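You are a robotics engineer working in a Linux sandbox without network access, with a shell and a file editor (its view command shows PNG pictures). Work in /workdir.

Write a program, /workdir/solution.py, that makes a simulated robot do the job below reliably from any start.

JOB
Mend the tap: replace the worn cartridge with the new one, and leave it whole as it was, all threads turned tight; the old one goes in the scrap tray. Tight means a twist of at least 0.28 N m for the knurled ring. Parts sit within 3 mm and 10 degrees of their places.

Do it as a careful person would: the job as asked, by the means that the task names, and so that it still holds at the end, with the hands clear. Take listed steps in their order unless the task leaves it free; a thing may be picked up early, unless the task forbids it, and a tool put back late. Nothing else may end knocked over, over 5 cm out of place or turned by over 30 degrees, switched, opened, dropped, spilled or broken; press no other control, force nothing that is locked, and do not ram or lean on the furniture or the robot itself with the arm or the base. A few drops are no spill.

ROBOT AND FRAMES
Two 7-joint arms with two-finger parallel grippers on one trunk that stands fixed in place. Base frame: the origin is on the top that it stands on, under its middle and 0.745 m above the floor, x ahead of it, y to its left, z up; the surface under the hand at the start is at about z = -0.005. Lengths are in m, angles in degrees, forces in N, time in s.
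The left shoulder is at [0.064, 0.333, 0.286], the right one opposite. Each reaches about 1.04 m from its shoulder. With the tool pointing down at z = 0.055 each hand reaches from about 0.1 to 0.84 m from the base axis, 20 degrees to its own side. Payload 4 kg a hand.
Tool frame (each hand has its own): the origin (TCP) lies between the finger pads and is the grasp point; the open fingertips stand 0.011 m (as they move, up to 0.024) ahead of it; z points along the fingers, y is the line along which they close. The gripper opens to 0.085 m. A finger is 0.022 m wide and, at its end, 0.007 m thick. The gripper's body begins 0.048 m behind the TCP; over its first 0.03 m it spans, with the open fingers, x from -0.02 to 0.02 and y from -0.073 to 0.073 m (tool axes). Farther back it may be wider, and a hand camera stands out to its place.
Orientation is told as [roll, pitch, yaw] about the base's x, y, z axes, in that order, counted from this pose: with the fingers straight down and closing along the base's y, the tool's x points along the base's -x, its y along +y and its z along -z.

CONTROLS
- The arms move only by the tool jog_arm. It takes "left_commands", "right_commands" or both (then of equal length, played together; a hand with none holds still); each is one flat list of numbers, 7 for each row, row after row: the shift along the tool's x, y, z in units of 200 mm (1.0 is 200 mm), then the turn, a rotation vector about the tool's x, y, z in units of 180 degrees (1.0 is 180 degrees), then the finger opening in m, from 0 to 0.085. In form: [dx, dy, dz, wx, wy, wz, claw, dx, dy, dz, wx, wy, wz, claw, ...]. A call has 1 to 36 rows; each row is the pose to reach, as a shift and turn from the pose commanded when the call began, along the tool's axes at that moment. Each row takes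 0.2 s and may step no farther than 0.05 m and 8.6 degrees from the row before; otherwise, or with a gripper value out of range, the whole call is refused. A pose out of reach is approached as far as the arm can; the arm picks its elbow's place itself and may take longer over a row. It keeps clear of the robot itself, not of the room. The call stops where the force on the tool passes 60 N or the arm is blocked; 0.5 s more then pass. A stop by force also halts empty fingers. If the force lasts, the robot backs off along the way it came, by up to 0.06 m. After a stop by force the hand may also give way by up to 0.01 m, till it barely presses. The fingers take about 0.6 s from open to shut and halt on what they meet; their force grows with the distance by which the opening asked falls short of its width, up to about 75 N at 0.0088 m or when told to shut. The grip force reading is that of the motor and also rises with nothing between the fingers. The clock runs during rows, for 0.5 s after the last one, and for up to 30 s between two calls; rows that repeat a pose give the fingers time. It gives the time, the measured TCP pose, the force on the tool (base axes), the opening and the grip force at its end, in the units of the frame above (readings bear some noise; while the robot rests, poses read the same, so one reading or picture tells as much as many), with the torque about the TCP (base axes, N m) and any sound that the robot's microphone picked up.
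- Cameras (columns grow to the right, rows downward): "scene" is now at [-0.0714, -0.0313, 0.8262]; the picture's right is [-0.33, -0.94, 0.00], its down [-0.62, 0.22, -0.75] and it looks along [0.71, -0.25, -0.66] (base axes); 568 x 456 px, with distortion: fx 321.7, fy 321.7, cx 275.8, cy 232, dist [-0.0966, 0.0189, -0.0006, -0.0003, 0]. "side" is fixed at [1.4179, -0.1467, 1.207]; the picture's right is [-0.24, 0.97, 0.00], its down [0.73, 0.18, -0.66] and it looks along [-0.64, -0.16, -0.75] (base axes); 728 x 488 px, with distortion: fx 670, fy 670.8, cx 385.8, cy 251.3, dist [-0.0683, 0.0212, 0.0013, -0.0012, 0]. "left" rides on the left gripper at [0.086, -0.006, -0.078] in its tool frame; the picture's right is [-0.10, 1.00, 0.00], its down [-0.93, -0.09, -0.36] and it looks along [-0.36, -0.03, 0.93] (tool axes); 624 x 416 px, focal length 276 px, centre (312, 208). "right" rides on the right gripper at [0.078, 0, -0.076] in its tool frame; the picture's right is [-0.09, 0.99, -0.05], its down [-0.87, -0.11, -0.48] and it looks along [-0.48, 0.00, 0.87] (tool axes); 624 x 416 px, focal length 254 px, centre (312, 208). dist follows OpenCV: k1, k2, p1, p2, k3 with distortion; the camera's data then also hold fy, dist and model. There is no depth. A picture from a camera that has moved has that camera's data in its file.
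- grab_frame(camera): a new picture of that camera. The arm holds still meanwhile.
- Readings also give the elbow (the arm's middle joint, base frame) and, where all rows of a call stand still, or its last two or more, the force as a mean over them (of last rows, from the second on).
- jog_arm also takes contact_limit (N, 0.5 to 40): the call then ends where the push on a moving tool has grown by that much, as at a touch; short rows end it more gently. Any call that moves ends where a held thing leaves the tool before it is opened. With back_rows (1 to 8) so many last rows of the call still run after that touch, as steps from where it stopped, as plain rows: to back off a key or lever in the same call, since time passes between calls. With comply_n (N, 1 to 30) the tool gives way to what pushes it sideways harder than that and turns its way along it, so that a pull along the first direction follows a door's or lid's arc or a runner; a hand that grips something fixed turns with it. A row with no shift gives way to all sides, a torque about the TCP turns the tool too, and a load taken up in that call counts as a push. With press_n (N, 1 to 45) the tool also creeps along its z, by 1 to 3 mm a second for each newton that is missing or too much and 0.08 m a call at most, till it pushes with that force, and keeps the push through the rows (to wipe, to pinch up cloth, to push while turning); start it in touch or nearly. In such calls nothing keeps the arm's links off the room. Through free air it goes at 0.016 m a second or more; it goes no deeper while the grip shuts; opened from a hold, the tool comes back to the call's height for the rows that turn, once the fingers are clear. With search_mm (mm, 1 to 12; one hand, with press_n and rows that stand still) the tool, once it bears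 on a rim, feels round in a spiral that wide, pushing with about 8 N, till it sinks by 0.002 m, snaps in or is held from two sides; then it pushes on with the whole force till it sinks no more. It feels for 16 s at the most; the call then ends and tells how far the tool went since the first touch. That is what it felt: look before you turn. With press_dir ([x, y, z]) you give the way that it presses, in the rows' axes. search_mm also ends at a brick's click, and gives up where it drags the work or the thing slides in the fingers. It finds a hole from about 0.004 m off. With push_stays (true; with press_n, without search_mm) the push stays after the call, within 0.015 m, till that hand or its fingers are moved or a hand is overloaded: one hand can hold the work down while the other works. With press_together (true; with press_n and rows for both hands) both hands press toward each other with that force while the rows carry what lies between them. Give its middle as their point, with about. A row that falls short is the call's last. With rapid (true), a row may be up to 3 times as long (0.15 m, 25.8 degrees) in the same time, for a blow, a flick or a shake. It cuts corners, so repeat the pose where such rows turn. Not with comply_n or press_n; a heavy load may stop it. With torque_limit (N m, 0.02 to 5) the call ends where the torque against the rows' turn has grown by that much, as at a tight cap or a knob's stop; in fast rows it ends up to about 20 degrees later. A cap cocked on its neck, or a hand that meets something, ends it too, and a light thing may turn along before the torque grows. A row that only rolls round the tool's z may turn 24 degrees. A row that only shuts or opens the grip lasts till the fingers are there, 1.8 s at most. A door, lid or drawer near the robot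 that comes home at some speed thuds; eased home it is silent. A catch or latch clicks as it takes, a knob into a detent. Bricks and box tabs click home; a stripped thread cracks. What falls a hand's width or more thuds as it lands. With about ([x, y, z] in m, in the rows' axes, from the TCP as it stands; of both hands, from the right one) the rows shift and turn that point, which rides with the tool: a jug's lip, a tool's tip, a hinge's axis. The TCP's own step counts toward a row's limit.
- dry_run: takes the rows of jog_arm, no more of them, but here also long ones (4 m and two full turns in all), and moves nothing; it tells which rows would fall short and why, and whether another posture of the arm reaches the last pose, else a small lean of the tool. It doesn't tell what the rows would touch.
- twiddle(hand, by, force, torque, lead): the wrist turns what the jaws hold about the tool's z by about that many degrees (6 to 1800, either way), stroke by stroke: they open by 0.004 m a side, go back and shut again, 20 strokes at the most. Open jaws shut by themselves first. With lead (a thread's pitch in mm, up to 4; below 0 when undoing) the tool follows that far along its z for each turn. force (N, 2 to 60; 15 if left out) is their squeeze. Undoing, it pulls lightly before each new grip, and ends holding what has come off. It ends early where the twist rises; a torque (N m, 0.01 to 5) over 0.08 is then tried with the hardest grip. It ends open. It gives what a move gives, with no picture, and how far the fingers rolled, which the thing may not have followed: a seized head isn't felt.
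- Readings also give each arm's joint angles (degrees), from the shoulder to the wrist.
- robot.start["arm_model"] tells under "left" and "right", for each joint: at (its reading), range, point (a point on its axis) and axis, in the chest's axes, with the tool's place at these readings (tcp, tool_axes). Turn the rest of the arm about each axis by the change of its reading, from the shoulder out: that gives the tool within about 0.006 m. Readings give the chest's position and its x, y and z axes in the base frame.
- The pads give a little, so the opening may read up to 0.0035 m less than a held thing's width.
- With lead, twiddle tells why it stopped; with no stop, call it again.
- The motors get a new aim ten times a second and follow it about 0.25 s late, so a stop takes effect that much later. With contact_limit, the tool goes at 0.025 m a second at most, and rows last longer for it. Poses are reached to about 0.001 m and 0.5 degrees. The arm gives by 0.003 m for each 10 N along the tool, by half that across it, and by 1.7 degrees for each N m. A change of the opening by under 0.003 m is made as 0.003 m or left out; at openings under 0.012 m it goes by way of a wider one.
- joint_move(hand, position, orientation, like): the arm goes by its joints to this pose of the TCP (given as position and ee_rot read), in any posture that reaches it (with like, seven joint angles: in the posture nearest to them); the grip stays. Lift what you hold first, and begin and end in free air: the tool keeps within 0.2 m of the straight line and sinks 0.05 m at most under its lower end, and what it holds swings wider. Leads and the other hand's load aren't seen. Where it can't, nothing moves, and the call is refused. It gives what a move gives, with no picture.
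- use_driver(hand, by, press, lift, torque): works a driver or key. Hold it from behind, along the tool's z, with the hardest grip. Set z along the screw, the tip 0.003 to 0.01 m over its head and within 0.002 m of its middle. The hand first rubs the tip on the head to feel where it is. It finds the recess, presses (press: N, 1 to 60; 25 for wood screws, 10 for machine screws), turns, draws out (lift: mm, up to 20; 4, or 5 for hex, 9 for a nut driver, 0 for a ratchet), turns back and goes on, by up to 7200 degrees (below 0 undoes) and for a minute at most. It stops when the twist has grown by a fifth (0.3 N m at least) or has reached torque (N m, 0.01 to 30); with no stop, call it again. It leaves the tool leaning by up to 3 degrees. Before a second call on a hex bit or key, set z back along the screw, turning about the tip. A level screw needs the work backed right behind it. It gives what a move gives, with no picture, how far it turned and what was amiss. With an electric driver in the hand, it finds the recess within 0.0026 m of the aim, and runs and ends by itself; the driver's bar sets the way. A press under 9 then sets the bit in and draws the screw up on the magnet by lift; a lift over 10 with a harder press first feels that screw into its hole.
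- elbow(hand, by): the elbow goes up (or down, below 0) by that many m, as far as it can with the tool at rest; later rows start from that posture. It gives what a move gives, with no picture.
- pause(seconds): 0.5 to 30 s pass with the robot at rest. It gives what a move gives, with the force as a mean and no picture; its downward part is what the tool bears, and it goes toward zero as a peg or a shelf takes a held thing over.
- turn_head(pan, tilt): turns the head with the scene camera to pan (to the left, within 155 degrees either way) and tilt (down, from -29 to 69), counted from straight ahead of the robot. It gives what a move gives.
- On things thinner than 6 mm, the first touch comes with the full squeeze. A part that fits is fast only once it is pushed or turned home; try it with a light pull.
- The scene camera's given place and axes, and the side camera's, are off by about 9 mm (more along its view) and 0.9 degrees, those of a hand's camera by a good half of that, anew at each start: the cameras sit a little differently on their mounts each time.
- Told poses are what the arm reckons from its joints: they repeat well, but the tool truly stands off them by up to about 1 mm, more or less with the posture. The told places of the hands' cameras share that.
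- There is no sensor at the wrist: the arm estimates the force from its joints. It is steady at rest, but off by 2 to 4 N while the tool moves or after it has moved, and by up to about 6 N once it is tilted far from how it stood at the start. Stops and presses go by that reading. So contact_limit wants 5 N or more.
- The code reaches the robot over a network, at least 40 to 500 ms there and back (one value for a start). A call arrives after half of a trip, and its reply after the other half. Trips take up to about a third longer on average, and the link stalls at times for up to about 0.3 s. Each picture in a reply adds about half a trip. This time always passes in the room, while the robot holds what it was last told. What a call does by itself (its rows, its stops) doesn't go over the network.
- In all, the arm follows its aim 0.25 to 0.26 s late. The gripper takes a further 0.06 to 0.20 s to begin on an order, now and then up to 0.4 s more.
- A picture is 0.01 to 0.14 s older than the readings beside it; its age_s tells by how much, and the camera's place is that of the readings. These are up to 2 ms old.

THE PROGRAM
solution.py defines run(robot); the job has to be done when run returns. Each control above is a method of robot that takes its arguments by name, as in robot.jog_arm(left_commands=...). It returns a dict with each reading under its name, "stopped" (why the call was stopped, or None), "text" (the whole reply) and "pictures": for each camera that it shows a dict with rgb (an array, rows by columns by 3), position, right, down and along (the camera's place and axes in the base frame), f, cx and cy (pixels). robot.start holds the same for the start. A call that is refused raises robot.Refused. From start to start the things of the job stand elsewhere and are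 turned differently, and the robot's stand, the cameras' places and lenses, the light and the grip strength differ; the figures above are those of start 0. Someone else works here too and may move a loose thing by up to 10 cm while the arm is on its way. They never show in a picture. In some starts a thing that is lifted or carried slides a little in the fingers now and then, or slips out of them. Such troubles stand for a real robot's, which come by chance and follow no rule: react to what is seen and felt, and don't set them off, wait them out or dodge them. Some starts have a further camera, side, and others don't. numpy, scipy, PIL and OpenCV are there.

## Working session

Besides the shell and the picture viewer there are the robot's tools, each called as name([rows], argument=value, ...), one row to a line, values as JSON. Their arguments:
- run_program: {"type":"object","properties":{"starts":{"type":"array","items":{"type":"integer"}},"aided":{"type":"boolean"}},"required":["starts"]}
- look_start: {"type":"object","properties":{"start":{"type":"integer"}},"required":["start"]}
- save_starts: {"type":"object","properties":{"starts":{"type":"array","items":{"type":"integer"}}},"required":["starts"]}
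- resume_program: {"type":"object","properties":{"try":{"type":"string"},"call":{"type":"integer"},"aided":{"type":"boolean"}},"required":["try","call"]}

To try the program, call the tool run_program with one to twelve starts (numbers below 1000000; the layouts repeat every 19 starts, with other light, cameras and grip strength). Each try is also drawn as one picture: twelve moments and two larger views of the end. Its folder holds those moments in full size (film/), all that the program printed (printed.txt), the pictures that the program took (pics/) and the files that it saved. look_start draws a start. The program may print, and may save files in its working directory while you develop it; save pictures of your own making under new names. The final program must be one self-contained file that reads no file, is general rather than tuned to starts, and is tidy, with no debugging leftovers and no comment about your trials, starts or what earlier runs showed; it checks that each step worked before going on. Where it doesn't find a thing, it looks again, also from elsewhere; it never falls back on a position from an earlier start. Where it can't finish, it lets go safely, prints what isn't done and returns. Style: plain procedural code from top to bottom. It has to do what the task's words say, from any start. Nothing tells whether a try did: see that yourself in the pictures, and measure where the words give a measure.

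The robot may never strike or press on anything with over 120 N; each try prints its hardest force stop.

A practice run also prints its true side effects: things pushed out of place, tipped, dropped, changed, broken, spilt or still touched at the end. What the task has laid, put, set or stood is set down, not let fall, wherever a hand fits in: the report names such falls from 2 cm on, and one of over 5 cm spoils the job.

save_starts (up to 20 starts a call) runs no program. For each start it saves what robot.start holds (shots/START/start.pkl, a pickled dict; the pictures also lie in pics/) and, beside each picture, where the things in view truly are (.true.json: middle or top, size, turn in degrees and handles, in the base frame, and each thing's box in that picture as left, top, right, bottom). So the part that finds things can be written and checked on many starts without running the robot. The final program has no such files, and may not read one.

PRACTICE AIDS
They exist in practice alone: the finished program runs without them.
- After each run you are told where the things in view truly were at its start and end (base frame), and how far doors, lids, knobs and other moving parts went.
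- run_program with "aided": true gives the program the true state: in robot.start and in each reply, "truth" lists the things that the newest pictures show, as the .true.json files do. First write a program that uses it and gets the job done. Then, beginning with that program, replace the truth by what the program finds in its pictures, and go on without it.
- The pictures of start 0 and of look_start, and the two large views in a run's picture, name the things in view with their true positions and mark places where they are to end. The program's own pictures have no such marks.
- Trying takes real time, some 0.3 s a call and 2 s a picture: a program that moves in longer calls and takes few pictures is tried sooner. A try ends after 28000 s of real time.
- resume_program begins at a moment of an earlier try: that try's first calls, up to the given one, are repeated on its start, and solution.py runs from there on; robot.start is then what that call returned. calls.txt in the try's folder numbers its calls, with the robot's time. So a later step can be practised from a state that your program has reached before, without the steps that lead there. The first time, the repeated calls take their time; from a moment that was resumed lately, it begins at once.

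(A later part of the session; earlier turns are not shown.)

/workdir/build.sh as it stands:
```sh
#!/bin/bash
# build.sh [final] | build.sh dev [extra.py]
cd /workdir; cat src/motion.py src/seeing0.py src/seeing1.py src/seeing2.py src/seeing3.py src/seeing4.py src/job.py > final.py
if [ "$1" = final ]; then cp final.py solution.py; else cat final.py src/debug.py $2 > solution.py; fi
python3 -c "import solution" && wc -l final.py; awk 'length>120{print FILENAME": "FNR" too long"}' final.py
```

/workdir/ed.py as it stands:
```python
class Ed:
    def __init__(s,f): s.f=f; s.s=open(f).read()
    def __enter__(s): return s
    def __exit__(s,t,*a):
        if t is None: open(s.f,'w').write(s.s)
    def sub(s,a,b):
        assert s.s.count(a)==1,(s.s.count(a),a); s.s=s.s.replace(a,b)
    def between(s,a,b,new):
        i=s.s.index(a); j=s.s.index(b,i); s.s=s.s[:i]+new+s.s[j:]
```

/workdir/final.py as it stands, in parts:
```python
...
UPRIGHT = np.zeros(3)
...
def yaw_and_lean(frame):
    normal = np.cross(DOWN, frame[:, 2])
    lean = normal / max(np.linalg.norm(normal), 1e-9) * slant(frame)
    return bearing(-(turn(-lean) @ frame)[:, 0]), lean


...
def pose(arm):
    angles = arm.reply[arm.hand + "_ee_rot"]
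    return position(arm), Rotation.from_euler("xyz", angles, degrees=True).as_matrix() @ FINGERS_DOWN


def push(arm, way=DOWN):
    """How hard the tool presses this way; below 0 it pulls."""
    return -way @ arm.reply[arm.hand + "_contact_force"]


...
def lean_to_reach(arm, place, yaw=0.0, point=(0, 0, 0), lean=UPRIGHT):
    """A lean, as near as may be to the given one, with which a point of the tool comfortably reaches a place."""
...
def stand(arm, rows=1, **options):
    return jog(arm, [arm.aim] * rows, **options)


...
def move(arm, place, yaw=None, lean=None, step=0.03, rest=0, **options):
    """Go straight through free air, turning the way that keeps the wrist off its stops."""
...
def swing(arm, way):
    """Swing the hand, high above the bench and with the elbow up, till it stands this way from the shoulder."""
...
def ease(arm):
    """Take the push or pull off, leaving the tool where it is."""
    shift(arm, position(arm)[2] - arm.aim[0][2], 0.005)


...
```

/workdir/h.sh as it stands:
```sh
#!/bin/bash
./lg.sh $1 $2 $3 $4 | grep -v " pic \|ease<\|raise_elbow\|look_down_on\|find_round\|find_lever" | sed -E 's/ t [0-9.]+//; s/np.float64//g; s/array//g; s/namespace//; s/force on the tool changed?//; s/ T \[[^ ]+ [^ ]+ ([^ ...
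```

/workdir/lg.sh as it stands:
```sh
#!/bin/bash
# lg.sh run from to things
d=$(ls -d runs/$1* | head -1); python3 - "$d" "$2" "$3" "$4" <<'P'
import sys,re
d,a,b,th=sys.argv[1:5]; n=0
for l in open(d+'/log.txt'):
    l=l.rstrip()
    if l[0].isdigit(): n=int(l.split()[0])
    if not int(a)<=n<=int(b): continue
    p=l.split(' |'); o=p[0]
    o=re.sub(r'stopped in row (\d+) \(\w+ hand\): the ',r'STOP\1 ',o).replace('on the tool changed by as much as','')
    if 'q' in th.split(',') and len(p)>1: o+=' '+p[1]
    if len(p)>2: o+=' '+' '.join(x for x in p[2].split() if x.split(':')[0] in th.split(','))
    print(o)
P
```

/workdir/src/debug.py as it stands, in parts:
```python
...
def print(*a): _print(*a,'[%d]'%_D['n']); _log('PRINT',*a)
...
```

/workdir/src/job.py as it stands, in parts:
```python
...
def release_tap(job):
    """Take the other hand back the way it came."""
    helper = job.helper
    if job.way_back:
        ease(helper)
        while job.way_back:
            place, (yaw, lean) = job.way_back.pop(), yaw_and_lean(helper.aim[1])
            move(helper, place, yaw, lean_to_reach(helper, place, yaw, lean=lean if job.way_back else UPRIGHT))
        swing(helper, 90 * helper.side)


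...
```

```bash
cd /workdir && ./h.sh 038_start119 118 150 chro 170 | grep -v "track_slab\|spot"
```

```text
118 slide<swing<release_tap [509.8 362.2 449.7] [0.0 -0.2 -101.0] F [-0.4 0.9 -1.1] T-0.08 w 0.0   chro:505,-115,141/78/0
119 swing<release_tap<draw_out [366.2 659.4 450.1] [0.0 -0.1 -132.9] F [-2.0 -0.8 -0.3] T0.04 w 0.0   chro:505,-115,141/78/0
120 swing<release_tap<draw_out [59.3 779.5 449.6] [-0.1 -0.1 -90.1] F [0.6 1.3 -0.7] T-0.1 w 0.0   chro:505,-115,141/78/0
## free_place ('dome', ([ 0.4253, -0.3702]))
121 move<rise<travel [504.9 -116.5 222.1] [0.1 0.0 78.1] F [0.1 1.0 0.5] T-0.02 w 47.7   chro:505,-115,208/78/0
122 move<travel<hover [425.2 -370.6 220.9] [0.2 0.0 173.7] F [-2.1 1.2 0.1] T-0.02 w 47.7   chro:424,-370,214/174/0
123 move<set_down<park [424.8 -370.7 41.9] [0.2 -0.2 174.2] F [-0.3 0.9 0.9] T0.16 w 47.7   chro:423,-370,35/174/0
124 slide<creep<touch_down [424.9 -370.3 18.2] [0.0 0.0 174.2] F [-1.2 0.2 2.2] T0.15 w 47.7 STOP12   chro:423,-370,12/174/0
125 slide<creep<touch_down [424.9 -370.3 18.2] [0.0 0.0 174.2] F [-2.2 0.1 6.7] T0.13 w 47.7   chro:423,-370,12/174/0
127 grip<let_go<park [424.8 -370.3 18.2] [0.0 0.0 174.2] F [-1.1 0.1 1.9] T0.15 w 62.4   chro:424,-365,7/174/0
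128 slide<let_go<park [425.4 -370.2 58.6] [0.0 0.0 174.2] F [-0.1 -0.2 0.4] T0.08 w 62.4   chro:424,-365,7/174/0
## still_there ('dome', np.False_)
## PRINT Trying to take the dome off: the dome does not stand where it was put.
131 grip<get_clear [425.3 -370.2 58.4] [0.0 0.0 174.2] F [0.0 -0.3 0.4] T0.05 w 74.4   chro:424,-365,7/174/0
132 move<rise<get_clear [425.2 -370.4 221.8] [0.0 0.1 174.2] F [-0.8 0.7 0.7] T0.13 w 74.4   chro:424,-365,7/174/0
133 move<travel<hover [505.5 -115.8 221.5] [0.2 -0.3 167.9] F [-1.3 -0.3 2.7] T0.0 w 74.4   chro:424,-365,7/174/0
135 move<take_off<put_aside [505.5 -116.1 221.3] [-0.2 -0.1 77.8] F [-1.4 0.6 2.7] T0.05 w 61.2   chro:424,-365,7/174/0
136 move<come_over<take_off [505.8 -117.0 165.4] [0.0 0.0 78.0] F [-1.6 1.8 0.2] T0.09 w 61.2   chro:424,-365,7/174/0
137 slide<creep<touch_down [505.7 -116.3 133.9] [0.0 0.0 78.0] F [-2.4 1.5 1.3] T-0.03 w 61.2   chro:424,-365,7/174/0
138 move<move_exactly<squeeze [505.9 -116.3 134.4] [0.0 -0.1 78.0] F [-2.4 1.5 1.4] T-0.03 w 61.2   chro:424,-365,7/174/0
139 grip<squeeze<take_off [505.4 -115.9 134.3] [-0.1 -0.1 78.1] F [0.0 2.1 1.0] T-0.17 w 39.6   chro:424,-365,7/174/0
140 grip<let_go<take_off [506.1 -116.2 134.9] [-0.1 -0.1 78.1] F [-0.8 0.6 0.7] T0.16 w 54.0   chro:424,-365,7/174/0
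141 slide<let_go<take_off [506.2 -116.4 174.6] [-0.1 -0.2 78.1] F [-1.6 0.8 0.7] T0.2 w 54.0   chro:424,-365,7/174/0
142 move<rise<find_fallen [506.0 -116.5 222.0] [-0.1 -0.2 78.1] F [-2.6 0.2 1.0] T0.05 w 54.0   chro:424,-365,7/174/0
149 move<travel<hover [505.6 -116.3 221.7] [-0.2 -0.1 168.1] F [-1.3 -0.4 1.0] T0.19 w 85.2   chro:424,-365,7/174/0
```

```bash
cd /workdir && python3 - <<'E'
from ed import Ed
with Ed('src/job.py') as e:
    e.sub('''    if job.way_back:
        ease(helper)
        while job.way_back:
            place, (yaw, lean) = job.way_back.pop(), yaw_and_lean(helper.aim[1])
            move(helper, place, yaw, lean_to_reach(helper, place, yaw, lean=lean if job.way_back else UPRIGHT))
        swing(helper, 90 * helper.side)
''','''    if not job.way_back:
        return
    stand(helper)
    if push(helper) > 10:       # a stop of the working hand may have taken this push off already
        ease(helper)
    helper.aim = pose(helper)
    while job.way_back:
        place, (yaw, lean) = job.way_back.pop(), yaw_and_lean(helper.aim[1])
        with suppress(Trouble):
            move(helper, place, yaw, lean_to_reach(helper, place, yaw, lean=lean if job.way_back else UPRIGHT))
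    swing(helper, 90 * helper.side)
''')
E
./build.sh dev
```

```text
1895 final.py
```

run_program(starts=[106,110,112,113,125,126,128,129,130,131,132,133], aided=true)

```text
start 106: the program ran to its end; ended at 1209 s after 739 calls; force stops 0; side effects: none; picture: runs/039_start106/film.png
truly, at the start (base frame, m): new cartridge middle [0.626, -0.351, 0.037], turned 28.0 degrees; chrome dome middle [0.353, -0.412, 0.129], turned 46.0 degrees; tap lever middle [0.377, -0.435, 0.157], turned 46.0 degrees; scrap tray top [0.515, -0.238, 0.004], turned 47.0 degrees; tap leaflet middle [0.283, -0.109, 0.129], turned 42.0 degrees; mixer tap middle [0.379, -0.437, 0.059], turned 46.0 degrees; tap repair board middle [0.395, -0.47, -0.003], turned 37.0 degrees
truly, at the end (base frame, m): new cartridge middle [0.354, -0.414, 0.119], turned 46.0 degrees; chrome dome middle [0.352, -0.412, 0.129], turned 135.0 degrees; tap lever middle [0.377, -0.436, 0.157], turned 46.0 degrees; worn cartridge middle [0.515, -0.237, 0.041], turned -170.0 degrees; scrap tray top [0.515, -0.239, 0.004], turned 47.0 degrees; mixer tap middle [0.379, -0.438, 0.059], turned 46.0 degrees; tap repair board middle [0.396, -0.471, -0.003], turned 37.0 degrees; scrap tray middle [0.515, -0.239, 0.011], turned 47.0 degrees; tap leaflet middle [0.283, -0.109, 0.129], turned 42.0 degrees
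Trying to screw the ring tight: the ring slipped. [274]
Trying to put the dome on: the dome slipped. [485]
Trying to put the lever on: the lever slipped. [588]
Trying to put the lever on: the lever slipped. [651]
The tap is mended, and the worn cartridge is in the tray. [739]

start 110: the program ran to its end; ended at 1153 s after 595 calls; force stops 0; side effects: none; picture: runs/039_start110/film.png
truly, at the start (base frame, m): new cartridge middle [0.676, -0.037, 0.038], turned -154.0 degrees; chrome dome middle [0.457, -0.248, 0.122], turned 63.0 degrees; tap lever middle [0.484, -0.261, 0.147], turned 63.0 degrees; scrap tray top [0.583, -0.004, 0.009], turned 168.0 degrees; tap leaflet middle [0.286, 0.033, 0.124], turned 51.0 degrees; mixer tap middle [0.486, -0.263, 0.058], turned 63.0 degrees; scrap tray middle [0.583, -0.004, 0.015], turned 168.0 degrees; tap repair board middle [0.492, -0.255, 0.001], turned 51.0 degrees
truly, at the end (base frame, m): new cartridge middle [0.456, -0.247, 0.112], turned 59.0 degrees; chrome dome middle [0.455, -0.246, 0.122], turned -156.0 degrees; tap lever middle [0.482, -0.26, 0.147], turned 64.0 degrees; worn cartridge middle [0.584, -0.002, 0.042], turned -147.0 degrees; scrap tray top [0.585, -0.005, 0.009], turned 168.0 degrees; mixer tap middle [0.484, -0.261, 0.058], turned 63.0 degrees; tap repair board middle [0.495, -0.256, 0.001], turned 51.0 degrees; tap leaflet middle [0.286, 0.033, 0.124], turned 51.0 degrees; scrap tray middle [0.585, -0.005, 0.015], turned 168.0 degrees
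Trying to put the lever on: the lever slipped. [468]
The tap is mended, and the worn cartridge is in the tray. [595]

start 112: the program ran to its end; ended at 1193 s after 683 calls; force stops 0; side effects: none; picture: runs/039_start112/film.png
truly, at the start (base frame, m): new cartridge middle [0.706, 0.061, 0.038], turned -125.0 degrees; chrome dome middle [0.55, -0.093, 0.126], turned 68.0 degrees; tap lever middle [0.579, -0.104, 0.153], turned 68.0 degrees; scrap tray top [0.614, 0.124, 0.007], turned 87.0 degrees; tap leaflet middle [0.255, -0.064, 0.124], turned 67.0 degrees; mixer tap middle [0.581, -0.105, 0.059], turned 68.0 degrees; tap repair board middle [0.581, -0.129, 0.0], turned 78.0 degrees
truly, at the end (base frame, m): new cartridge middle [0.553, -0.092, 0.116], turned 71.0 degrees; chrome dome middle [0.552, -0.092, 0.126], turned -144.0 degrees; tap lever middle [0.581, -0.104, 0.153], turned 68.0 degrees; worn cartridge middle [0.613, 0.125, 0.042], turned -139.0 degrees; scrap tray top [0.615, 0.123, 0.007], turned 87.0 degrees; mixer tap middle [0.584, -0.105, 0.059], turned 68.0 degrees; tap repair board middle [0.583, -0.129, 0.0], turned 78.0 degrees; tap leaflet middle [0.255, -0.064, 0.124], turned 67.0 degrees; scrap tray middle [0.615, 0.123, 0.014], turned 87.0 degrees
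Trying to put the lever on: the lever slipped. [534]
The tap is mended, and the worn cartridge is in the tray. [683]

start 113: the program ran to its end; ended at 956 s after 473 calls; force stops 0; side effects: none; picture: runs/039_start113/film.png
truly, at the start (base frame, m): new cartridge middle [0.375, 0.466, 0.038], turned -108.0 degrees; chrome dome middle [0.412, 0.294, 0.121], turned 148.0 degrees; tap lever middle [0.428, 0.319, 0.147], turned 148.0 degrees; scrap tray top [0.246, 0.51, 0.008], turned 30.0 degrees; tap leaflet middle [0.312, 0.065, 0.139], turned 139.0 degrees; mixer tap middle [0.429, 0.321, 0.058], turned 148.0 degrees; tap repair board middle [0.454, 0.332, 0.001], turned 137.0 degrees; scrap tray middle [0.246, 0.51, 0.016], turned 30.0 degrees
truly, at the end (base frame, m): new cartridge middle [0.408, 0.292, 0.112], turned 151.0 degrees; chrome dome middle [0.407, 0.291, 0.121], turned 141.0 degrees; tap lever middle [0.422, 0.316, 0.146], turned 151.0 degrees; worn cartridge middle [0.245, 0.508, 0.042], turned 65.0 degrees; scrap tray top [0.247, 0.511, 0.008], turned 30.0 degrees; mixer tap middle [0.425, 0.318, 0.058], turned 146.0 degrees; tap repair board middle [0.455, 0.333, 0.001], turned 137.0 degrees; scrap tray middle [0.247, 0.511, 0.016], turned 30.0 degrees; tap leaflet middle [0.312, 0.065, 0.139], turned 139.0 degrees
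The tap is mended, and the worn cartridge is in the tray. [473]

start 125: the program ran to its end; ended at 681 s after 383 calls; force stops 0; side effects: none; picture: runs/039_start125/film.png
truly, at the start (base frame, m): new cartridge middle [0.626, -0.351, 0.037], turned 28.0 degrees; chrome dome middle [0.353, -0.412, 0.129], turned 46.0 degrees; tap lever middle [0.377, -0.435, 0.157], turned 46.0 degrees; scrap tray top [0.515, -0.238, 0.004], turned 47.0 degrees; mixer tap middle [0.379, -0.437, 0.059], turned 46.0 degrees; tap repair board middle [0.395, -0.47, -0.003], turned 37.0 degrees; tap leaflet middle [0.283, -0.109, 0.129], turned 42.0 degrees; scrap tray middle [0.515, -0.238, 0.011], turned 47.0 degrees
truly, at the end (base frame, m): new cartridge middle [0.354, -0.413, 0.119], turned 46.0 degrees; chrome dome middle [0.353, -0.412, 0.129], turned 170.0 degrees; tap lever middle [0.377, -0.435, 0.157], turned 46.0 degrees; worn cartridge middle [0.516, -0.237, 0.041], turned -170.0 degrees; scrap tray top [0.515, -0.238, 0.004], turned 47.0 degrees; mixer tap middle [0.379, -0.437, 0.059], turned 46.0 degrees; tap repair board middle [0.396, -0.47, -0.003], turned 37.0 degrees; scrap tray middle [0.515, -0.238, 0.011], turned 47.0 degrees; tap leaflet middle [0.283, -0.109, 0.129], turned 42.0 degrees
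The tap is mended, and the worn cartridge is in the tray. [383]

start 126: the program ran to its end; ended at 799 s after 453 calls; force stops 0; side effects: none; picture: runs/039_start126/film.png
truly, at the start (base frame, m): new cartridge middle [0.62, 0.225, 0.043], turned 19.0 degrees; chrome dome middle [0.542, 0.034, 0.134], turned 94.0 degrees; tap lever middle [0.575, 0.037, 0.162], turned 94.0 degrees; scrap tray top [0.484, 0.226, 0.01], turned -172.0 degrees; tap leaflet middle [0.246, 0.026, 0.136], turned 97.0 degrees; mixer tap middle [0.577, 0.037, 0.065], turned 94.0 degrees; scrap tray middle [0.484, 0.226, 0.017], turned -172.0 degrees; tap repair board middle [0.587, 0.038, 0.003], turned 94.0 degrees
truly, at the end (base frame, m): new cartridge middle [0.544, 0.035, 0.124], turned 94.0 degrees; chrome dome middle [0.542, 0.034, 0.134], turned 45.0 degrees; tap lever middle [0.575, 0.037, 0.162], turned 95.0 degrees; worn cartridge middle [0.484, 0.224, 0.047], turned -14.0 degrees; scrap tray top [0.484, 0.226, 0.01], turned -172.0 degrees; mixer tap middle [0.578, 0.037, 0.065], turned 94.0 degrees; tap repair board middle [0.587, 0.038, 0.003], turned 94.0 degrees; scrap tray middle [0.484, 0.226, 0.017], turned -172.0 degrees; tap leaflet middle [0.246, 0.026, 0.136], turned 97.0 degrees
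The tap is mended, and the worn cartridge is in the tray. [453]

start 128: the program ran to its end; ended at 835 s after 461 calls; force stops 0; side effects: none; picture: runs/039_start128/film.png
truly, at the start (base frame, m): new cartridge middle [0.609, 0.098, 0.035], turned 101.0 degrees; chrome dome middle [0.496, -0.106, 0.118], turned 70.0 degrees; tap lever middle [0.524, -0.116, 0.143], turned 70.0 degrees; scrap tray top [0.506, 0.113, 0.006], turned -41.0 degrees; mixer tap middle [0.527, -0.117, 0.055], turned 70.0 degrees; tap repair board middle [0.53, -0.143, -0.001], turned 77.0 degrees; tap leaflet middle [0.224, -0.014, 0.129], turned 74.0 degrees; scrap tray middle [0.506, 0.113, 0.012], turned -41.0 degrees
truly, at the end (base frame, m): new cartridge middle [0.498, -0.106, 0.109], turned 70.0 degrees; chrome dome middle [0.497, -0.106, 0.118], turned -150.0 degrees; tap lever middle [0.525, -0.116, 0.143], turned 70.0 degrees; worn cartridge middle [0.505, 0.115, 0.039], turned -140.0 degrees; scrap tray top [0.507, 0.113, 0.006], turned -41.0 degrees; mixer tap middle [0.528, -0.117, 0.055], turned 70.0 degrees; tap repair board middle [0.531, -0.144, -0.001], turned 77.0 degrees; tap leaflet middle [0.224, -0.014, 0.129], turned 74.0 degrees; scrap tray middle [0.507, 0.113, 0.012], turned -41.0 degrees
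The tap is mended, and the worn cartridge is in the tray. [461]

start 129: the program ran to its end; ended at 721 s after 434 calls; force stops 0; side effects: none; picture: runs/039_start129/film.png
truly, at the start (base frame, m): new cartridge middle [0.676, -0.037, 0.038], turned -154.0 degrees; chrome dome middle [0.457, -0.248, 0.122], turned 63.0 degrees; tap lever middle [0.484, -0.262, 0.147], turned 63.0 degrees; scrap tray top [0.583, -0.004, 0.009], turned 168.0 degrees; scrap tray middle [0.583, -0.004, 0.015], turned 168.0 degrees; tap leaflet middle [0.286, 0.033, 0.124], turned 51.0 degrees; mixer tap middle [0.486, -0.263, 0.058], turned 63.0 degrees; tap repair board middle [0.492, -0.255, 0.001], turned 51.0 degrees
truly, at the end (base frame, m): new cartridge middle [0.458, -0.248, 0.112], turned 63.0 degrees; chrome dome middle [0.457, -0.248, 0.122], turned -172.0 degrees; tap lever middle [0.484, -0.261, 0.147], turned 64.0 degrees; worn cartridge middle [0.583, -0.003, 0.042], turned -147.0 degrees; scrap tray top [0.584, -0.004, 0.009], turned 168.0 degrees; mixer tap middle [0.486, -0.263, 0.058], turned 63.0 degrees; tap repair board middle [0.493, -0.256, 0.001], turned 51.0 degrees; tap leaflet middle [0.286, 0.033, 0.124], turned 51.0 degrees; scrap tray middle [0.584, -0.004, 0.015], turned 168.0 degrees
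The tap is mended, and the worn cartridge is in the tray. [434]

start 130: the program ran to its end; ended at 798 s after 497 calls; force stops 0; side effects: none; picture: runs/039_start130/film.png
truly, at the start (base frame, m): new cartridge middle [0.343, 0.23, 0.038], turned 81.0 degrees; chrome dome middle [0.437, 0.253, 0.129], turned 117.0 degrees; tap lever middle [0.466, 0.268, 0.157], turned 117.0 degrees; scrap tray top [0.336, 0.45, 0.005], turned 19.0 degrees; tap leaflet middle [0.212, 0.058, 0.131], turned 115.0 degrees; scrap tray middle [0.336, 0.45, 0.012], turned 19.0 degrees; mixer tap middle [0.469, 0.269, 0.06], turned 117.0 degrees; tap repair board middle [0.477, 0.255, -0.002], turned 126.0 degrees
truly, at the end (base frame, m): new cartridge middle [0.439, 0.254, 0.119], turned 117.0 degrees; chrome dome middle [0.437, 0.253, 0.129], turned 60.0 degrees; tap lever middle [0.467, 0.269, 0.157], turned 117.0 degrees; worn cartridge middle [0.336, 0.45, 0.042], turned 21.0 degrees; scrap tray top [0.336, 0.45, 0.005], turned 19.0 degrees; mixer tap middle [0.469, 0.27, 0.06], turned 117.0 degrees; tap repair board middle [0.478, 0.256, -0.002], turned 126.0 degrees; scrap tray middle [0.336, 0.45, 0.012], turned 19.0 degrees; tap leaflet middle [0.212, 0.058, 0.131], turned 115.0 degrees
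The tap is mended, and the worn cartridge is in the tray. [497]

start 131: the program ran to its end; ended at 834 s after 454 calls; force stops 0; side effects: none; picture: runs/039_start131/film.png
truly, at the start (base frame, m): new cartridge middle [0.706, 0.061, 0.038], turned -125.0 degrees; chrome dome middle [0.55, -0.093, 0.126], turned 68.0 degrees; tap lever middle [0.579, -0.104, 0.153], turned 68.0 degrees; scrap tray top [0.614, 0.124, 0.007], turned 87.0 degrees; tap leaflet middle [0.255, -0.064, 0.124], turned 67.0 degrees; scrap tray middle [0.614, 0.124, 0.014], turned 87.0 degrees
truly, at the end (base frame, m): new cartridge middle [0.551, -0.09, 0.116], turned 66.0 degrees; chrome dome middle [0.55, -0.089, 0.126], turned -163.0 degrees; tap lever middle [0.579, -0.102, 0.153], turned 66.0 degrees; worn cartridge middle [0.616, 0.127, 0.042], turned -139.0 degrees; scrap tray top [0.615, 0.124, 0.007], turned 87.0 degrees; mixer tap middle [0.581, -0.103, 0.059], turned 66.0 degrees; tap repair board middle [0.582, -0.129, 0.0], turned 78.0 degrees; tap leaflet middle [0.255, -0.064, 0.124], turned 67.0 degrees; scrap tray middle [0.615, 0.124, 0.014], turned 87.0 degrees
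The tap is mended, and the worn cartridge is in the tray. [454]

start 132: the program ran to its end; ended at 835 s after 489 calls; force stops 0; side effects: none; picture: runs/039_start132/film.png
truly, at the start (base frame, m): new cartridge middle [0.375, 0.466, 0.038], turned -108.0 degrees; chrome dome middle [0.412, 0.294, 0.121], turned 148.0 degrees; tap lever middle [0.428, 0.319, 0.147], turned 148.0 degrees; scrap tray top [0.246, 0.51, 0.008], turned 30.0 degrees; tap leaflet middle [0.312, 0.065, 0.139], turned 139.0 degrees; scrap tray middle [0.246, 0.51, 0.016], turned 30.0 degrees; mixer tap middle [0.429, 0.321, 0.058], turned 148.0 degrees; tap repair board middle [0.454, 0.332, 0.001], turned 137.0 degrees
truly, at the end (base frame, m): new cartridge middle [0.414, 0.294, 0.112], turned 148.0 degrees; chrome dome middle [0.413, 0.293, 0.121], turned 146.0 degrees; tap lever middle [0.429, 0.319, 0.147], turned 149.0 degrees; worn cartridge middle [0.244, 0.508, 0.042], turned 65.0 degrees; scrap tray top [0.247, 0.511, 0.008], turned 30.0 degrees; mixer tap middle [0.43, 0.321, 0.058], turned 148.0 degrees; tap repair board middle [0.455, 0.332, 0.001], turned 137.0 degrees; scrap tray middle [0.247, 0.511, 0.016], turned 30.0 degrees; tap leaflet middle [0.312, 0.065, 0.139], turned 139.0 degrees
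The tap is mended, and the worn cartridge is in the tray. [489]

start 133: the program ran to its end; ended at 1444 s after 731 calls; force stops 0; side effects: none; picture: runs/039_start133/film.png
truly, at the start (base frame, m): new cartridge middle [0.829, -0.392, 0.038], turned -100.0 degrees; chrome dome middle [0.607, -0.399, 0.127], turned 46.0 degrees; tap lever middle [0.63, -0.421, 0.154], turned 46.0 degrees; scrap tray top [0.767, -0.267, 0.006], turned 38.0 degrees; mixer tap middle [0.632, -0.423, 0.06], turned 46.0 degrees; tap leaflet middle [0.436, -0.155, 0.131], turned 56.0 degrees; tap repair board middle [0.634, -0.439, -0.001], turned 51.0 degrees
truly, at the end (base frame, m): new cartridge middle [0.607, -0.4, 0.117], turned 51.0 degrees; chrome dome middle [0.606, -0.399, 0.127], turned -101.0 degrees; tap lever middle [0.631, -0.419, 0.154], turned 51.0 degrees; worn cartridge middle [0.77, -0.266, 0.042], turned -176.0 degrees; scrap tray top [0.768, -0.268, 0.006], turned 38.0 degrees; mixer tap middle [0.633, -0.421, 0.06], turned 51.0 degrees; tap repair board middle [0.636, -0.44, -0.001], turned 51.0 degrees; scrap tray middle [0.768, -0.268, 0.013], turned 38.0 degrees; tap leaflet middle [0.436, -0.155, 0.131], turned 56.0 degrees
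Trying to put the new cartridge in: the new cartridge does not go in. [374]
Trying to put the dome on: the dome does not go in. [597]
Trying to get clear: the dome slipped. [603]
The tap is mended, and the worn cartridge is in the tray. [731]
```

```bash
cd /workdir && ./h.sh 039_start133 330 378 new 150 | grep -v "track_slab\|spot\|press<" | head -40; echo; ./h.sh 039_start133 556 604 chro 150 | grep -v "track_slab\|spot\|press<" | head -40
```

```text
331 move<fit_on<put_on [605.6 -400.1 228.3] [0.0 0.1 -133.4] F [-0.8 -0.3 0.5] T0.17 w 8.8 new:607,-401,177/47/0
332 move<move_exactly<fit_on [605.5 -400.3 210.0] [0.0 0.1 -133.5] F [-1.5 0.3 0.0] T-0.07 w 8.8 new:607,-401,159/46/0
333 move<move_exactly<fit_on [605.9 -400.4 208.8] [0.0 0.1 -133.5] F [-1.3 -0.5 -0.1] T0.02 w 8.8 new:607,-401,158/46/0
334 move<move_exactly<fit_on [606.3 -399.5 209.0] [0.0 0.1 -133.5] F [-0.4 -0.2 0.0] T0.11 w 8.8 new:607,-400,158/46/0
335 slide<creep<touch_down [606.9 -399.5 201.2] [0.0 0.1 -133.5] F [0.1 0.0 0.4] T0.07 w 8.8 STOP6 new:608,-400,150/46/0
336 slide<creep<touch_down [606.9 -399.5 201.2] [0.0 0.1 -133.5] F [-0.8 0.1 3.3] T0.05 w 8.8 new:608,-400,150/46/0
338 fit_on<put_on [607.3 -399.6 191.8] [-0.4 -0.5 -133.5] F [-0.2 0.0 -1.6] T0.05 w 8.8 stopped in row 5 (right hand): it sank and bears again or i(M)
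339 slide<creep<touch_down [607.4 -399.6 191.8] [-0.4 -0.6 -133.5] F [-0.5 0.1 0.2] T0.07 w 8.8 STOP4 new:608,-401,141/47/1
340 slide<creep<touch_down [607.4 -399.6 191.8] [-0.4 -0.6 -133.5] F [-1.5 0.2 3.3] T0.04 w 8.8 new:608,-401,141/47/1
349 slide<fit_on<put_on [607.5 -399.6 169.3] [-0.4 -0.6 -133.5] F [-0.1 0.0 -4.8] T0.17 w 8.8 new:608,-401,118/47/1
350 roll<fit_on<put_on [607.9 -399.6 170.9] [-0.5 -0.5 -138.3] F [-1.5 0.6 -3.1] T0.05 w 8.8 new:608,-401,120/42/1
351 slide<creep<touch_down [607.9 -399.6 170.8] [-0.5 -0.6 -138.3] F [-1.4 0.6 0.6] T0.0 w 8.8 STOP4 new:608,-401,120/42/1
352 slide<creep<touch_down [607.9 -399.6 170.8] [-0.5 -0.6 -138.3] F [-2.3 0.6 4.2] T-0.01 w 8.8 new:608,-401,120/42/1
354 fit_on<put_on [608.6 -399.3 168.2] [-0.7 -1.1 -137.3] F [-10.5 0.0 10.0] T-0.04 w 8.8  {'the right tool went since the first touch': [0.0008 0.000
355 slide<creep<touch_down [608.5 -399.3 168.2] [-0.7 -1.0 -137.3] F [-2.8 0.1 0.1] T-0.09 w 8.8 STOP3 new:608,-400,117/43/1
356 slide<creep<touch_down [608.5 -399.3 168.2] [-0.7 -1.1 -137.3] F [-4.1 0.4 4.9] T-0.07 w 8.8 new:608,-400,117/43/1
362 slide<fit_on<put_on [608.4 -399.1 169.3] [-0.7 -1.0 -137.3] F [-1.0 -0.2 -5.9] T-0.14 w 8.8 new:608,-401,118/43/1
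363 roll<fit_on<put_on [608.1 -400.4 171.5] [-1.0 -0.8 -128.0] F [-3.5 -1.8 -3.9] T-0.26 w 8.8 new:608,-401,120/52/1
364 slide<creep<touch_down [608.1 -400.3 171.5] [-1.0 -0.9 -127.8] F [-3.1 -1.8 -2.4] T-0.19 w 8.8 STOP3 new:608,-401,120/52/1
365 slide<creep<touch_down [608.1 -400.3 171.5] [-1.0 -0.9 -127.8] F [-6.4 -1.7 1.2] T-0.16 w 8.8 new:608,-401,120/52/1
367 fit_on<put_on [605.5 -398.9 168.0] [0.8 -1.2 -126.3] F [-2.0 -1.6 9.1] T-0.26 w 9.1  {'the right tool went since the first touch': [-0.0027 0.0012
368 slide<creep<touch_down [605.2 -398.7 168.1] [1.0 -1.3 -126.3] F [-0.8 -1.6 0.3] T-0.27 w 9.1 STOP3 new:607,-401,117/53/1
369 slide<creep<touch_down [605.1 -398.7 168.1] [1.1 -1.2 -126.3] F [-0.1 -1.7 4.5] T-0.23 w 9.1 new:607,-401,117/53/1
## PRINT Trying to put the new cartridge in: the new cartridge does not go in.
376 slide<pull<get_clear [605.2 -398.7 169.1] [1.3 -1.3 -126.3] F [0.0 -2.0 -1.7] T-0.17 w 9.1 STOP8 new:606,-401,118/53/1
378 slide<pull<get_clear [605.3 -398.8 169.2] [1.1 -1.4 -126.3] F [1.5 0.2 -0.9] T-0.04 w 9.1 STOP7 new:607,-401,118/53/1

556 move<travel<hover [607.0 -400.8 226.9] [-0.3 0.1 136.9] F [-0.5 -0.8 0.3] T0.12 w 48.1 chro:608,-401,204/-163/1
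558 move<fit_on<put_on [607.0 -400.9 226.3] [-0.2 0.1 136.8] F [-0.5 -0.7 -0.6] T0.17 w 48.1 chro:607,-401,204/-163/1
559 move<move_exactly<fit_on [607.2 -400.5 165.1] [-0.2 0.1 136.8] F [-0.7 0.1 1.4] T0.05 w 48.1 chro:608,-401,143/-163/1
560 move<move_exactly<fit_on [606.7 -400.4 165.6] [0.1 -0.2 137.3] F [-1.0 -0.3 -1.0] T-0.09 w 48.1 chro:607,-401,143/-163/1
561 slide<creep<touch_down [606.6 -399.7 151.2] [0.1 -0.2 137.3] F [-2.5 0.7 2.4] T-0.08 w 48.1 STOP9 chro:607,-400,129/-163/1
562 slide<creep<touch_down [606.7 -399.7 151.0] [-0.1 -0.2 137.4] F [-4.0 1.9 6.7] T-0.07 w 48.1 chro:607,-400,129/-163/1
564 fit_on<put_on [604.2 -398.7 151.0] [-1.5 2.0 137.2] F [9.9 -8.5 4.5] T-0.08 w 48.1  {'the right tool went since the first touch': [-0.0023 0.0009 
565 slide<creep<touch_down [604.6 -399.1 151.1] [-1.6 2.1 137.1] F [0.2 -0.1 0.9] T-0.03 w 48.1 STOP3 chro:606,-400,129/-163/2
566 slide<creep<touch_down [604.7 -399.0 151.3] [-1.6 2.0 137.2] F [-0.9 -0.1 5.1] T-0.03 w 48.1 chro:606,-399,129/-163/2
572 slide<fit_on<put_on [604.9 -399.1 149.6] [-1.3 1.8 137.1] F [5.1 -2.0 -5.6] T-0.12 w 48.1 chro:606,-400,127/-163/0
573 roll<fit_on<put_on [604.7 -398.8 149.6] [-1.4 1.8 133.1] F [6.2 -2.2 -5.8] T0.21 w 48.1 chro:606,-400,127/-167/0
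574 slide<creep<touch_down [604.7 -398.8 149.6] [-1.3 1.8 132.3] F [-0.1 -1.4 0.7] T-0.05 w 48.1 STOP5 chro:606,-400,127/-167/0
575 slide<creep<touch_down [604.6 -398.8 149.6] [-1.3 1.9 132.3] F [0.8 -0.8 3.6] T-0.07 w 48.1 chro:606,-400,127/-167/0
577 fit_on<put_on [604.3 -397.9 149.7] [-1.4 2.2 134.5] F [-8.6 -2.5 6.7] T0.06 w 48.1  {'the right tool went since the first touch': [-0.0005 0.001 0
578 slide<creep<touch_down [604.4 -397.9 149.7] [-1.4 2.1 134.5] F [0.2 -1.0 1.1] T0.17 w 48.1 STOP3 chro:606,-399,127/-165/0
579 slide<creep<touch_down [604.4 -398.0 149.7] [-1.4 2.1 134.5] F [-1.7 -0.8 5.8] T0.16 w 48.1 chro:606,-399,127/-165/0
585 slide<fit_on<put_on [604.7 -398.1 149.8] [-1.4 2.1 134.6] F [2.4 -1.4 -7.5] T0.21 w 48.1 chro:606,-399,127/-165/0
586 roll<fit_on<put_on [603.7 -398.6 149.7] [-1.3 2.1 143.6] F [-0.5 -0.8 -9.5] T-0.43 w 48.1 chro:605,-399,127/-156/0
587 slide<creep<touch_down [603.7 -398.6 149.7] [-1.3 2.2 144.4] F [-2.5 -1.3 -4.2] T0.15 w 48.1 STOP4 chro:605,-399,127/-155/0
588 slide<creep<touch_down [603.7 -398.6 149.7] [-1.3 2.2 144.4] F [-5.0 -2.3 2.6] T0.0 w 48.1 chro:605,-399,127/-155/0
590 fit_on<put_on [603.6 -398.5 149.7] [-1.4 2.7 144.9] F [-2.4 1.6 6.5] T-0.18 w 48.1  {'the right tool went since the first touch': [-0.0002 0.0 0.0
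591 slide<creep<touch_down [603.6 -398.5 149.7] [-1.4 2.8 144.9] F [1.1 -0.6 -1.7] T0.07 w 48.1 STOP3 chro:605,-399,127/-154/0
592 slide<creep<touch_down [603.5 -398.5 149.7] [-1.4 2.8 145.0] F [1.8 1.1 3.6] T0.03 w 48.1 chro:605,-399,127/-154/0
## PRINT Trying to put the dome on: the dome does not go in.
599 slide<pull<get_clear [601.4 -399.7 194.5] [-1.8 2.5 145.0] F [-1.4 -1.1 -0.8] T-0.06 w 48.1  {'heard': 'pop' 'stops so far': 3} chro:603,-400,172/
## free_place ('dome', ([ 0.5698, -0.6391]))
600 move<rise<travel [601.7 -399.8 227.4] [-1.8 2.5 145.0] F [-1.0 -0.1 -2.2] T-0.04 w 48.1 chro:603,-400,205/-154/1
601 move<travel<hover [570.2 -639.3 226.4] [0.1 0.1 148.9] F [-1.6 0.1 -1.0] T0.08 w 48.1 chro:571,-640,204/-150/3
602 move<set_down<park [570.5 -639.4 87.7] [0.1 0.0 149.4] F [-2.6 0.6 0.2] T-0.22 w 0.0 STOP7 held thing left the tool;(M) {'heard': 'thud' 'stops so
603 check_hold<move<set_down [570.4 -639.4 87.6] [0.1 0.0 149.4] F [-2.6 0.4 0.0] T-0.22 w 0.0 chro:544,-654,13/-133/0
## PRINT Trying to get clear: the dome slipped.
604 move<rise<travel [570.3 -639.4 227.6] [0.1 0.0 149.4] F [-0.6 -0.4 -1.1] T-0.04 w 0.0 chro:544,-654,13/-133/0
```

```bash
cd /workdir && python3 - <<'E'
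import glob,re,numpy as np
out=[]
for f in sorted(glob.glob('runs/03*/log.txt')):
    rel=[];lev=None
    for l in open(f):
        a=re.search(r'new:(-?\d+),(-?\d+),(-?\d+)/(-?\d+)',l); m=re.search(r'mixe:[-\d,]+/(-?\d+)',l); v=re.search(r'leve:(-?\d+),(-?\d+),(-?\d+)/(-?\d+)',l)
        if a and m and 100<int(a[3])<126 and ('screw_down' in l or 'finish' in l or 'check_seat' in l): rel.append((int(a[4])-int(m[1])+180)%360-180)
        if v and m: lev=(int(v[4])-int(m[1])+180)%360-180
    if rel: out.append((f[5:-8],rel[0],min(rel),max(rel),rel[-1],lev))
print([o for o in out if max(map(abs,o[1:]))>2]); print(len(out))
E
```

```text
[('031_start96', 3, 3, 4, 3, 1), ('036_start92', 4, 4, 4, 4, 0), ('039_start110', -3, -4, -3, -4, 1), ('039_start112', 3, 3, 3, 3, 0), ('039_start113', 5, 4, 5, 5, 5)]
33
```

```bash
cd /workdir && for r in 113 110 112; do a=$(grep "STAGE put the new" runs/039_start$r/log.txt | awk '{print $8}'); b=$(grep "STAGE screw" runs/039_start$r/log.txt | awk '{print $7}'); echo == $r; ./h.sh 039_start$r $a $b new,mixe 210 | grep -v "press<\|creep\|travel\|sound" | sed -E 's/ F \[[^]]*\]//; s/floor.*//' | cut -c1-150; done
```

```text
== 113
## spot ('tray', (place=([0.2457, 0.5113]), yaw=30.2564, sides=([0.1162, 0.0946])))
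## STAGE put the new cartridge in 225
## spot ('new cartridge', (place=([0.3761, 0.4667]), yaw=(162.6539)))
## grip_yaws ('new cartridge', [(162.6539), (252.6539)])
229 move<come_over<fetch [375.3 467.1 110.3] [0.1 -0.3 162.7] T0.01 w 64.8   new:375,467,38/-108/0 mixe:428,322,58/147/0
## still_there ('new cartridge', np.True_)
231 grip<fetch<put_on [375.5 467.1 110.6] [0.1 -0.2 162.7] T0.01 w 28.1   new:375,467,38/-108/0 mixe:428,322,58/147/0
233 move<move_exactly<squeeze [375.5 466.9 80.1] [0.1 -0.2 162.7] T0.06 w 28.1   new:375,467,38/-108/0 mixe:428,322,58/147/0
234 move<move_exactly<squeeze [375.4 466.8 79.8] [0.0 0.2 162.6] T-0.13 w 28.1   new:375,467,38/-108/0 mixe:428,322,58/147/0
235 move<move_exactly<squeeze [376.9 466.8 79.5] [0.0 0.2 162.7] T-0.11 w 28.1   new:375,467,38/-108/0 mixe:428,322,58/147/0
236 grip<squeeze<fetch [376.9 466.9 79.5] [0.0 0.2 162.7] T-0.12 w 8.5   new:375,467,38/-108/0 mixe:428,322,58/147/0
237 grip<fetch<put_on [376.9 466.9 79.5] [0.0 0.2 162.6] T-0.12 w 28.1   new:375,467,38/-108/0 mixe:428,322,58/147/0
238 move<move_exactly<squeeze [375.7 466.3 80.0] [-0.2 0.3 -107.4] T0.02 w 28.1   new:375,467,38/-108/0 mixe:428,322,58/147/0
239 move<move_exactly<squeeze [375.7 466.4 80.0] [0.0 -0.4 -107.4] T0.03 w 28.1   new:375,467,38/-108/0 mixe:428,322,58/147/0
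240 move<move_exactly<squeeze [376.6 467.2 80.1] [0.2 0.1 -106.9] T0.01 w 28.1   new:375,467,38/-108/0 mixe:428,322,58/147/0
241 grip<squeeze<fetch [376.6 467.2 80.1] [0.3 0.1 -106.9] T0.0 w 8.5   new:375,467,38/-108/0 mixe:428,322,58/147/0
242 slide<fetch<put_on [376.6 467.1 99.6] [0.3 0.1 -106.9] T-0.06 w 8.5   new:375,467,57/-108/0 mixe:428,322,58/147/0
## track_slab (place=([0.4112, 0.2941]), yaw=(57.2794), 
246 move<fit_on<put_on [410.3 295.1 228.2] [-0.1 -0.1 147.2] T-0.03 w 8.5   new:410,296,186/147/0 mixe:428,322,58/147/0
247 move<move_exactly<fit_on [410.3 295.0 202.4] [-0.1 -0.1 147.3] T0.15 w 8.5   new:410,296,160/147/0 mixe:428,322,58/147/0
251 fit_on<put_on [409.0 288.9 174.9] [-0.6 0.1 151.1] T-0.03 w 8.5  {'the left tool went since the first touch': [-0.0018 -0.0056 -0.0083]} new:409,2
257 grip<let_go<put_on [409.3 289.2 154.3] [-0.6 0.3 151.4] T0.04 w 22.9   new:409,290,112/151/1 mixe:427,317,58/146/0
258 slide<let_go<put_on [406.7 287.1 194.2] [-0.1 0.2 151.4] T-0.1 w 22.9   new:409,290,112/151/1 mixe:427,317,58/146/0
## track_slab (place=([0.4094, 0.2901]), yaw=(56.2804), 
267 slide<check_seat<put_on [406.9 289.4 199.8] [-0.1 -0.6 -122.8] T-0.16 w 0.0   new:410,291,112/151/0 mixe:427,317,58/146/0
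## STAGE screw the ring tight 267
== 110
## spot ('tray', (place=([ 0.5863, -0.0044]), yaw=77.7352, sides=([0.091 , 0.1217])))
## STAGE put the new cartridge in 251
## spot ('new cartridge', (place=([ 0.6778, -0.0391]), yaw=(115.0967)))
## grip_yaws ('new cartridge', [(205.0967), (295.0967)])
255 move<come_over<fetch [677.8 -38.6 111.3] [0.0 0.0 -154.9] T0.07 w 65.1   new:677,-38,38/-154/0 mixe:486,-263,58/63/0
## still_there ('new cartridge', np.True_)
257 grip<fetch<put_on [677.9 -38.6 111.6] [0.0 0.1 -154.9] T0.07 w 28.4   new:677,-38,38/-154/0 mixe:486,-263,58/63/0
259 move<move_exactly<squeeze [677.9 -38.3 80.4] [0.0 0.1 -155.0] T0.07 w 28.4   new:677,-38,38/-154/0 mixe:486,-263,58/63/0
260 move<move_exactly<squeeze [677.7 -39.4 80.5] [0.0 0.1 -155.0] T0.15 w 28.4   new:677,-38,38/-154/0 mixe:486,-263,58/63/0
261 move<move_exactly<squeeze [677.7 -39.4 80.4] [0.0 0.1 -154.9] T0.14 w 28.4   new:677,-38,38/-154/0 mixe:486,-263,58/63/0
262 grip<squeeze<fetch [677.7 -39.4 80.3] [0.0 0.1 -155.0] T0.14 w 8.4   new:677,-38,39/-154/1 mixe:486,-263,58/63/0
263 grip<fetch<put_on [677.7 -39.4 80.2] [0.0 0.1 -155.0] T0.15 w 28.4   new:677,-38,38/-154/0 mixe:486,-263,58/63/0
264 move<move_exactly<squeeze [678.0 -39.1 79.4] [-0.3 0.2 -64.7] T0.0 w 28.4   new:677,-38,38/-154/0 mixe:486,-263,58/63/0
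265 move<move_exactly<squeeze [677.3 -38.9 80.7] [0.2 -0.1 -64.8] T0.09 w 28.4   new:677,-38,38/-154/0 mixe:486,-263,58/63/0
266 move<move_exactly<squeeze [677.2 -38.8 79.6] [0.1 -0.1 -64.8] T0.16 w 28.4   new:677,-38,38/-154/0 mixe:486,-263,58/63/0
267 grip<squeeze<fetch [677.2 -38.8 79.7] [0.1 0.0 -64.8] T0.16 w 8.4   new:677,-38,38/-154/0 mixe:486,-263,58/63/0
268 slide<fetch<put_on [678.2 -39.4 99.7] [0.2 -0.1 -64.7] T0.02 w 8.4   new:677,-38,58/-154/0 mixe:486,-263,58/63/0
## track_slab (place=([ 0.4568, -0.2485]), yaw=(-26.8538), 
273 move<fit_on<put_on [457.7 -248.7 229.0] [0.2 -0.1 152.8] T0.03 w 8.4   new:458,-250,188/63/0 mixe:486,-263,58/63/0
274 move<move_exactly<fit_on [457.0 -248.6 202.7] [0.1 0.0 152.9] T0.19 w 8.4   new:458,-250,161/63/0 mixe:486,-263,58/63/0
278 fit_on<put_on [460.1 -247.3 177.4] [0.7 -1.5 154.3] T0.05 w 8.4  {'the right tool went since the first touch': [0.0024 0.0009 -0.0058]} new:459,-2
287 slide<fit_on<put_on [460.5 -248.8 162.2] [0.6 -1.1 154.4] T0.15 w 8.4   new:460,-249,121/65/4 mixe:486,-263,59/63/0
288 roll<fit_on<put_on [461.0 -248.9 164.0] [0.7 -1.1 149.6] T0.22 w 8.4   new:460,-249,123/61/4 mixe:486,-263,59/63/0
292 fit_on<put_on [455.7 -244.2 160.8] [2.8 -0.4 149.6] T0.22 w 8.4  {'the right tool went since the first touch': [-0.0046 0.0042 -0.0025]} new:455,-
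300 grip<let_go<put_on [455.1 -244.4 153.7] [2.6 -0.3 149.6] T0.08 w 22.4   new:456,-247,113/60/2 mixe:483,-262,58/63/0
301 slide<let_go<put_on [456.6 -243.1 193.6] [2.6 -0.3 149.6] T0.04 w 22.4   new:456,-247,113/60/2 mixe:483,-262,58/63/0
## track_slab (place=([ 0.4542, -0.2469]), yaw=(-27.0184), 
310 slide<check_seat<put_on [454.2 -247.2 200.8] [0.2 0.1 153.3] T0.07 w 0.0   new:456,-247,113/60/2 mixe:483,-262,58/63/0
## STAGE screw the ring tight 310
== 112
## spot ('tray', (place=([0.6145, 0.1237]), yaw=87.3974, sides=([0.1276, 0.0989])))
## STAGE put the new cartridge in 252
## spot ('new cartridge', (place=([0.7065, 0.0599]), yaw=(144.6155)))
## grip_yaws ('new cartridge', [])
256 move<pick_up<stand_up [688.8 51.1 88.7] [0.0 14.8 -155.6] T0.22 w 48.4   new:706,61,38/-125/0 mixe:582,-106,59/68/0
257 move<move_exactly<pick_up [688.9 51.4 89.4] [0.0 14.9 -155.6] T0.23 w 48.4   new:706,61,38/-125/0 mixe:582,-106,59/68/0
258 move<move_exactly<pick_up [688.8 52.5 89.4] [0.0 14.8 -155.0] T0.2 w 48.4   new:706,61,38/-125/0 mixe:582,-106,59/68/0
259 move<move_exactly<pick_up [689.4 51.6 89.0] [0.2 15.3 -155.5] T0.28 w 48.4   new:706,61,38/-125/0 mixe:582,-106,59/68/0
261 slide<take<pick_up [703.4 58.1 31.2] [0.2 15.3 -155.5] T0.36 w 48.4   new:706,61,38/-125/0 mixe:582,-106,59/68/0
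262 grip<take<pick_up [703.4 58.1 31.3] [0.2 15.3 -155.5] T0.37 w 36.0   new:707,60,38/-124/0 mixe:582,-106,59/68/0
263 slide<pick_up<stand_up [689.1 51.5 88.9] [0.2 15.3 -155.5] T0.15 w 36.0   new:692,53,96/-124/0 mixe:582,-106,59/68/0
## pick_up w0.034 d9 phi15
## free_place ('new cartridge', ([ 0.5838, -0.3847]))
266 move<set_down<park [580.4 -384.1 52.4] [-0.1 15.2 176.3] T0.19 w 36.0   new:584,-384,59/-152/0 mixe:582,-106,59/68/0
270 grip<let_go<park [580.2 -384.3 31.7] [0.0 14.9 176.3] T0.18 w 50.5   new:584,-385,38/-152/0 mixe:582,-106,59/68/0
271 slide<let_go<park [570.1 -383.9 70.5] [0.0 14.9 176.3] T0.07 w 50.5   new:584,-385,38/-152/0 mixe:582,-106,59/68/0
## still_there ('new cartridge', np.True_)
273 move<rise<fetch [570.0 -383.5 228.0] [0.0 14.9 176.3] T0.07 w 50.5   new:584,-385,38/-152/0 mixe:582,-106,59/68/0
## spot ('new cartridge', (place=([ 0.5843, -0.3862]), yaw=(118.0486)))
## grip_yaws ('new cartridge', [(208.0486), (298.0486)])
277 move<come_over<fetch [584.5 -385.7 112.4] [0.1 0.0 -152.0] T0.31 w 65.1   new:584,-385,38/-152/0 mixe:582,-106,59/68/0
## still_there ('new cartridge', np.True_)
279 grip<fetch<put_on [584.4 -385.7 112.2] [0.1 0.0 -152.0] T0.32 w 28.5   new:584,-385,38/-152/0 mixe:582,-106,59/68/0
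281 move<move_exactly<squeeze [584.3 -386.0 81.2] [0.1 0.0 -152.0] T0.34 w 28.5   new:584,-385,38/-152/0 mixe:582,-106,59/68/0
282 grip<squeeze<fetch [584.3 -386.0 81.2] [0.1 0.0 -152.0] T0.34 w 8.7   new:584,-385,38/-152/0 mixe:582,-106,59/68/0
283 grip<fetch<put_on [584.3 -386.0 81.1] [0.1 0.0 -152.0] T0.34 w 27.6   new:584,-385,38/-152/0 mixe:582,-106,59/68/0
284 move<move_exactly<squeeze [584.2 -386.3 80.7] [0.0 0.1 -62.1] T0.04 w 27.6   new:584,-385,38/-152/0 mixe:582,-106,59/68/0
285 move<move_exactly<squeeze [584.4 -386.2 82.1] [0.0 0.0 -62.1] T0.07 w 27.6   new:584,-385,38/-152/0 mixe:582,-106,59/68/0
286 move<move_exactly<squeeze [584.4 -386.1 80.8] [0.0 0.0 -61.6] T0.13 w 27.6   new:584,-385,38/-152/0 mixe:582,-106,59/68/0
287 grip<squeeze<fetch [584.4 -386.1 80.8] [0.0 0.0 -61.6] T0.13 w 8.7   new:584,-385,38/-152/0 mixe:582,-106,59/68/0
288 slide<fetch<put_on [584.2 -386.1 101.4] [0.0 0.1 -61.6] T0.26 w 8.7   new:583,-385,59/-152/0 mixe:582,-106,59/68/0
## track_slab (place=([ 0.5498, -0.0939]), yaw=(-21.7086), 
293 move<fit_on<put_on [550.9 -92.7 227.9] [-0.2 -0.1 158.4] T0.08 w 8.7   new:552,-94,186/68/0 mixe:582,-106,59/68/0
294 move<move_exactly<fit_on [550.7 -92.7 207.8] [-0.2 -0.1 158.4] T0.19 w 8.7   new:552,-94,166/68/0 mixe:582,-106,59/68/0
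295 move<move_exactly<fit_on [551.0 -93.7 207.1] [0.2 0.2 158.4] T0.17 w 8.7   new:552,-95,165/68/1 mixe:582,-106,59/68/0
296 move<move_exactly<fit_on [550.1 -92.9 207.7] [0.0 0.0 158.1] T0.12 w 8.7   new:551,-94,165/68/0 mixe:582,-106,59/68/0
300 fit_on<put_on [550.2 -93.5 183.8] [-0.5 -0.4 160.8] T0.02 w 8.7  {'the right tool went since the first touch': [0.0001 -0.0005 -0.0066]} new:552,-
311 grip<let_go<put_on [549.9 -93.4 157.5] [-0.6 -0.6 161.0] T0.28 w 22.9   new:552,-94,116/71/0 mixe:582,-106,59/68/0
312 slide<let_go<put_on [550.5 -94.3 197.5] [-0.6 -0.5 161.0] T0.23 w 22.9   new:552,-94,116/71/0 mixe:582,-106,59/68/0
## track_slab (place=([ 0.5499, -0.0937]), yaw=(-21.7400), 
321 slide<check_seat<put_on [550.7 -92.6 205.7] [0.1 0.1 158.3] T0.11 w 0.0   new:552,-94,116/71/0 mixe:582,-106,59/68/0
## STAGE screw the ring tight 321
```

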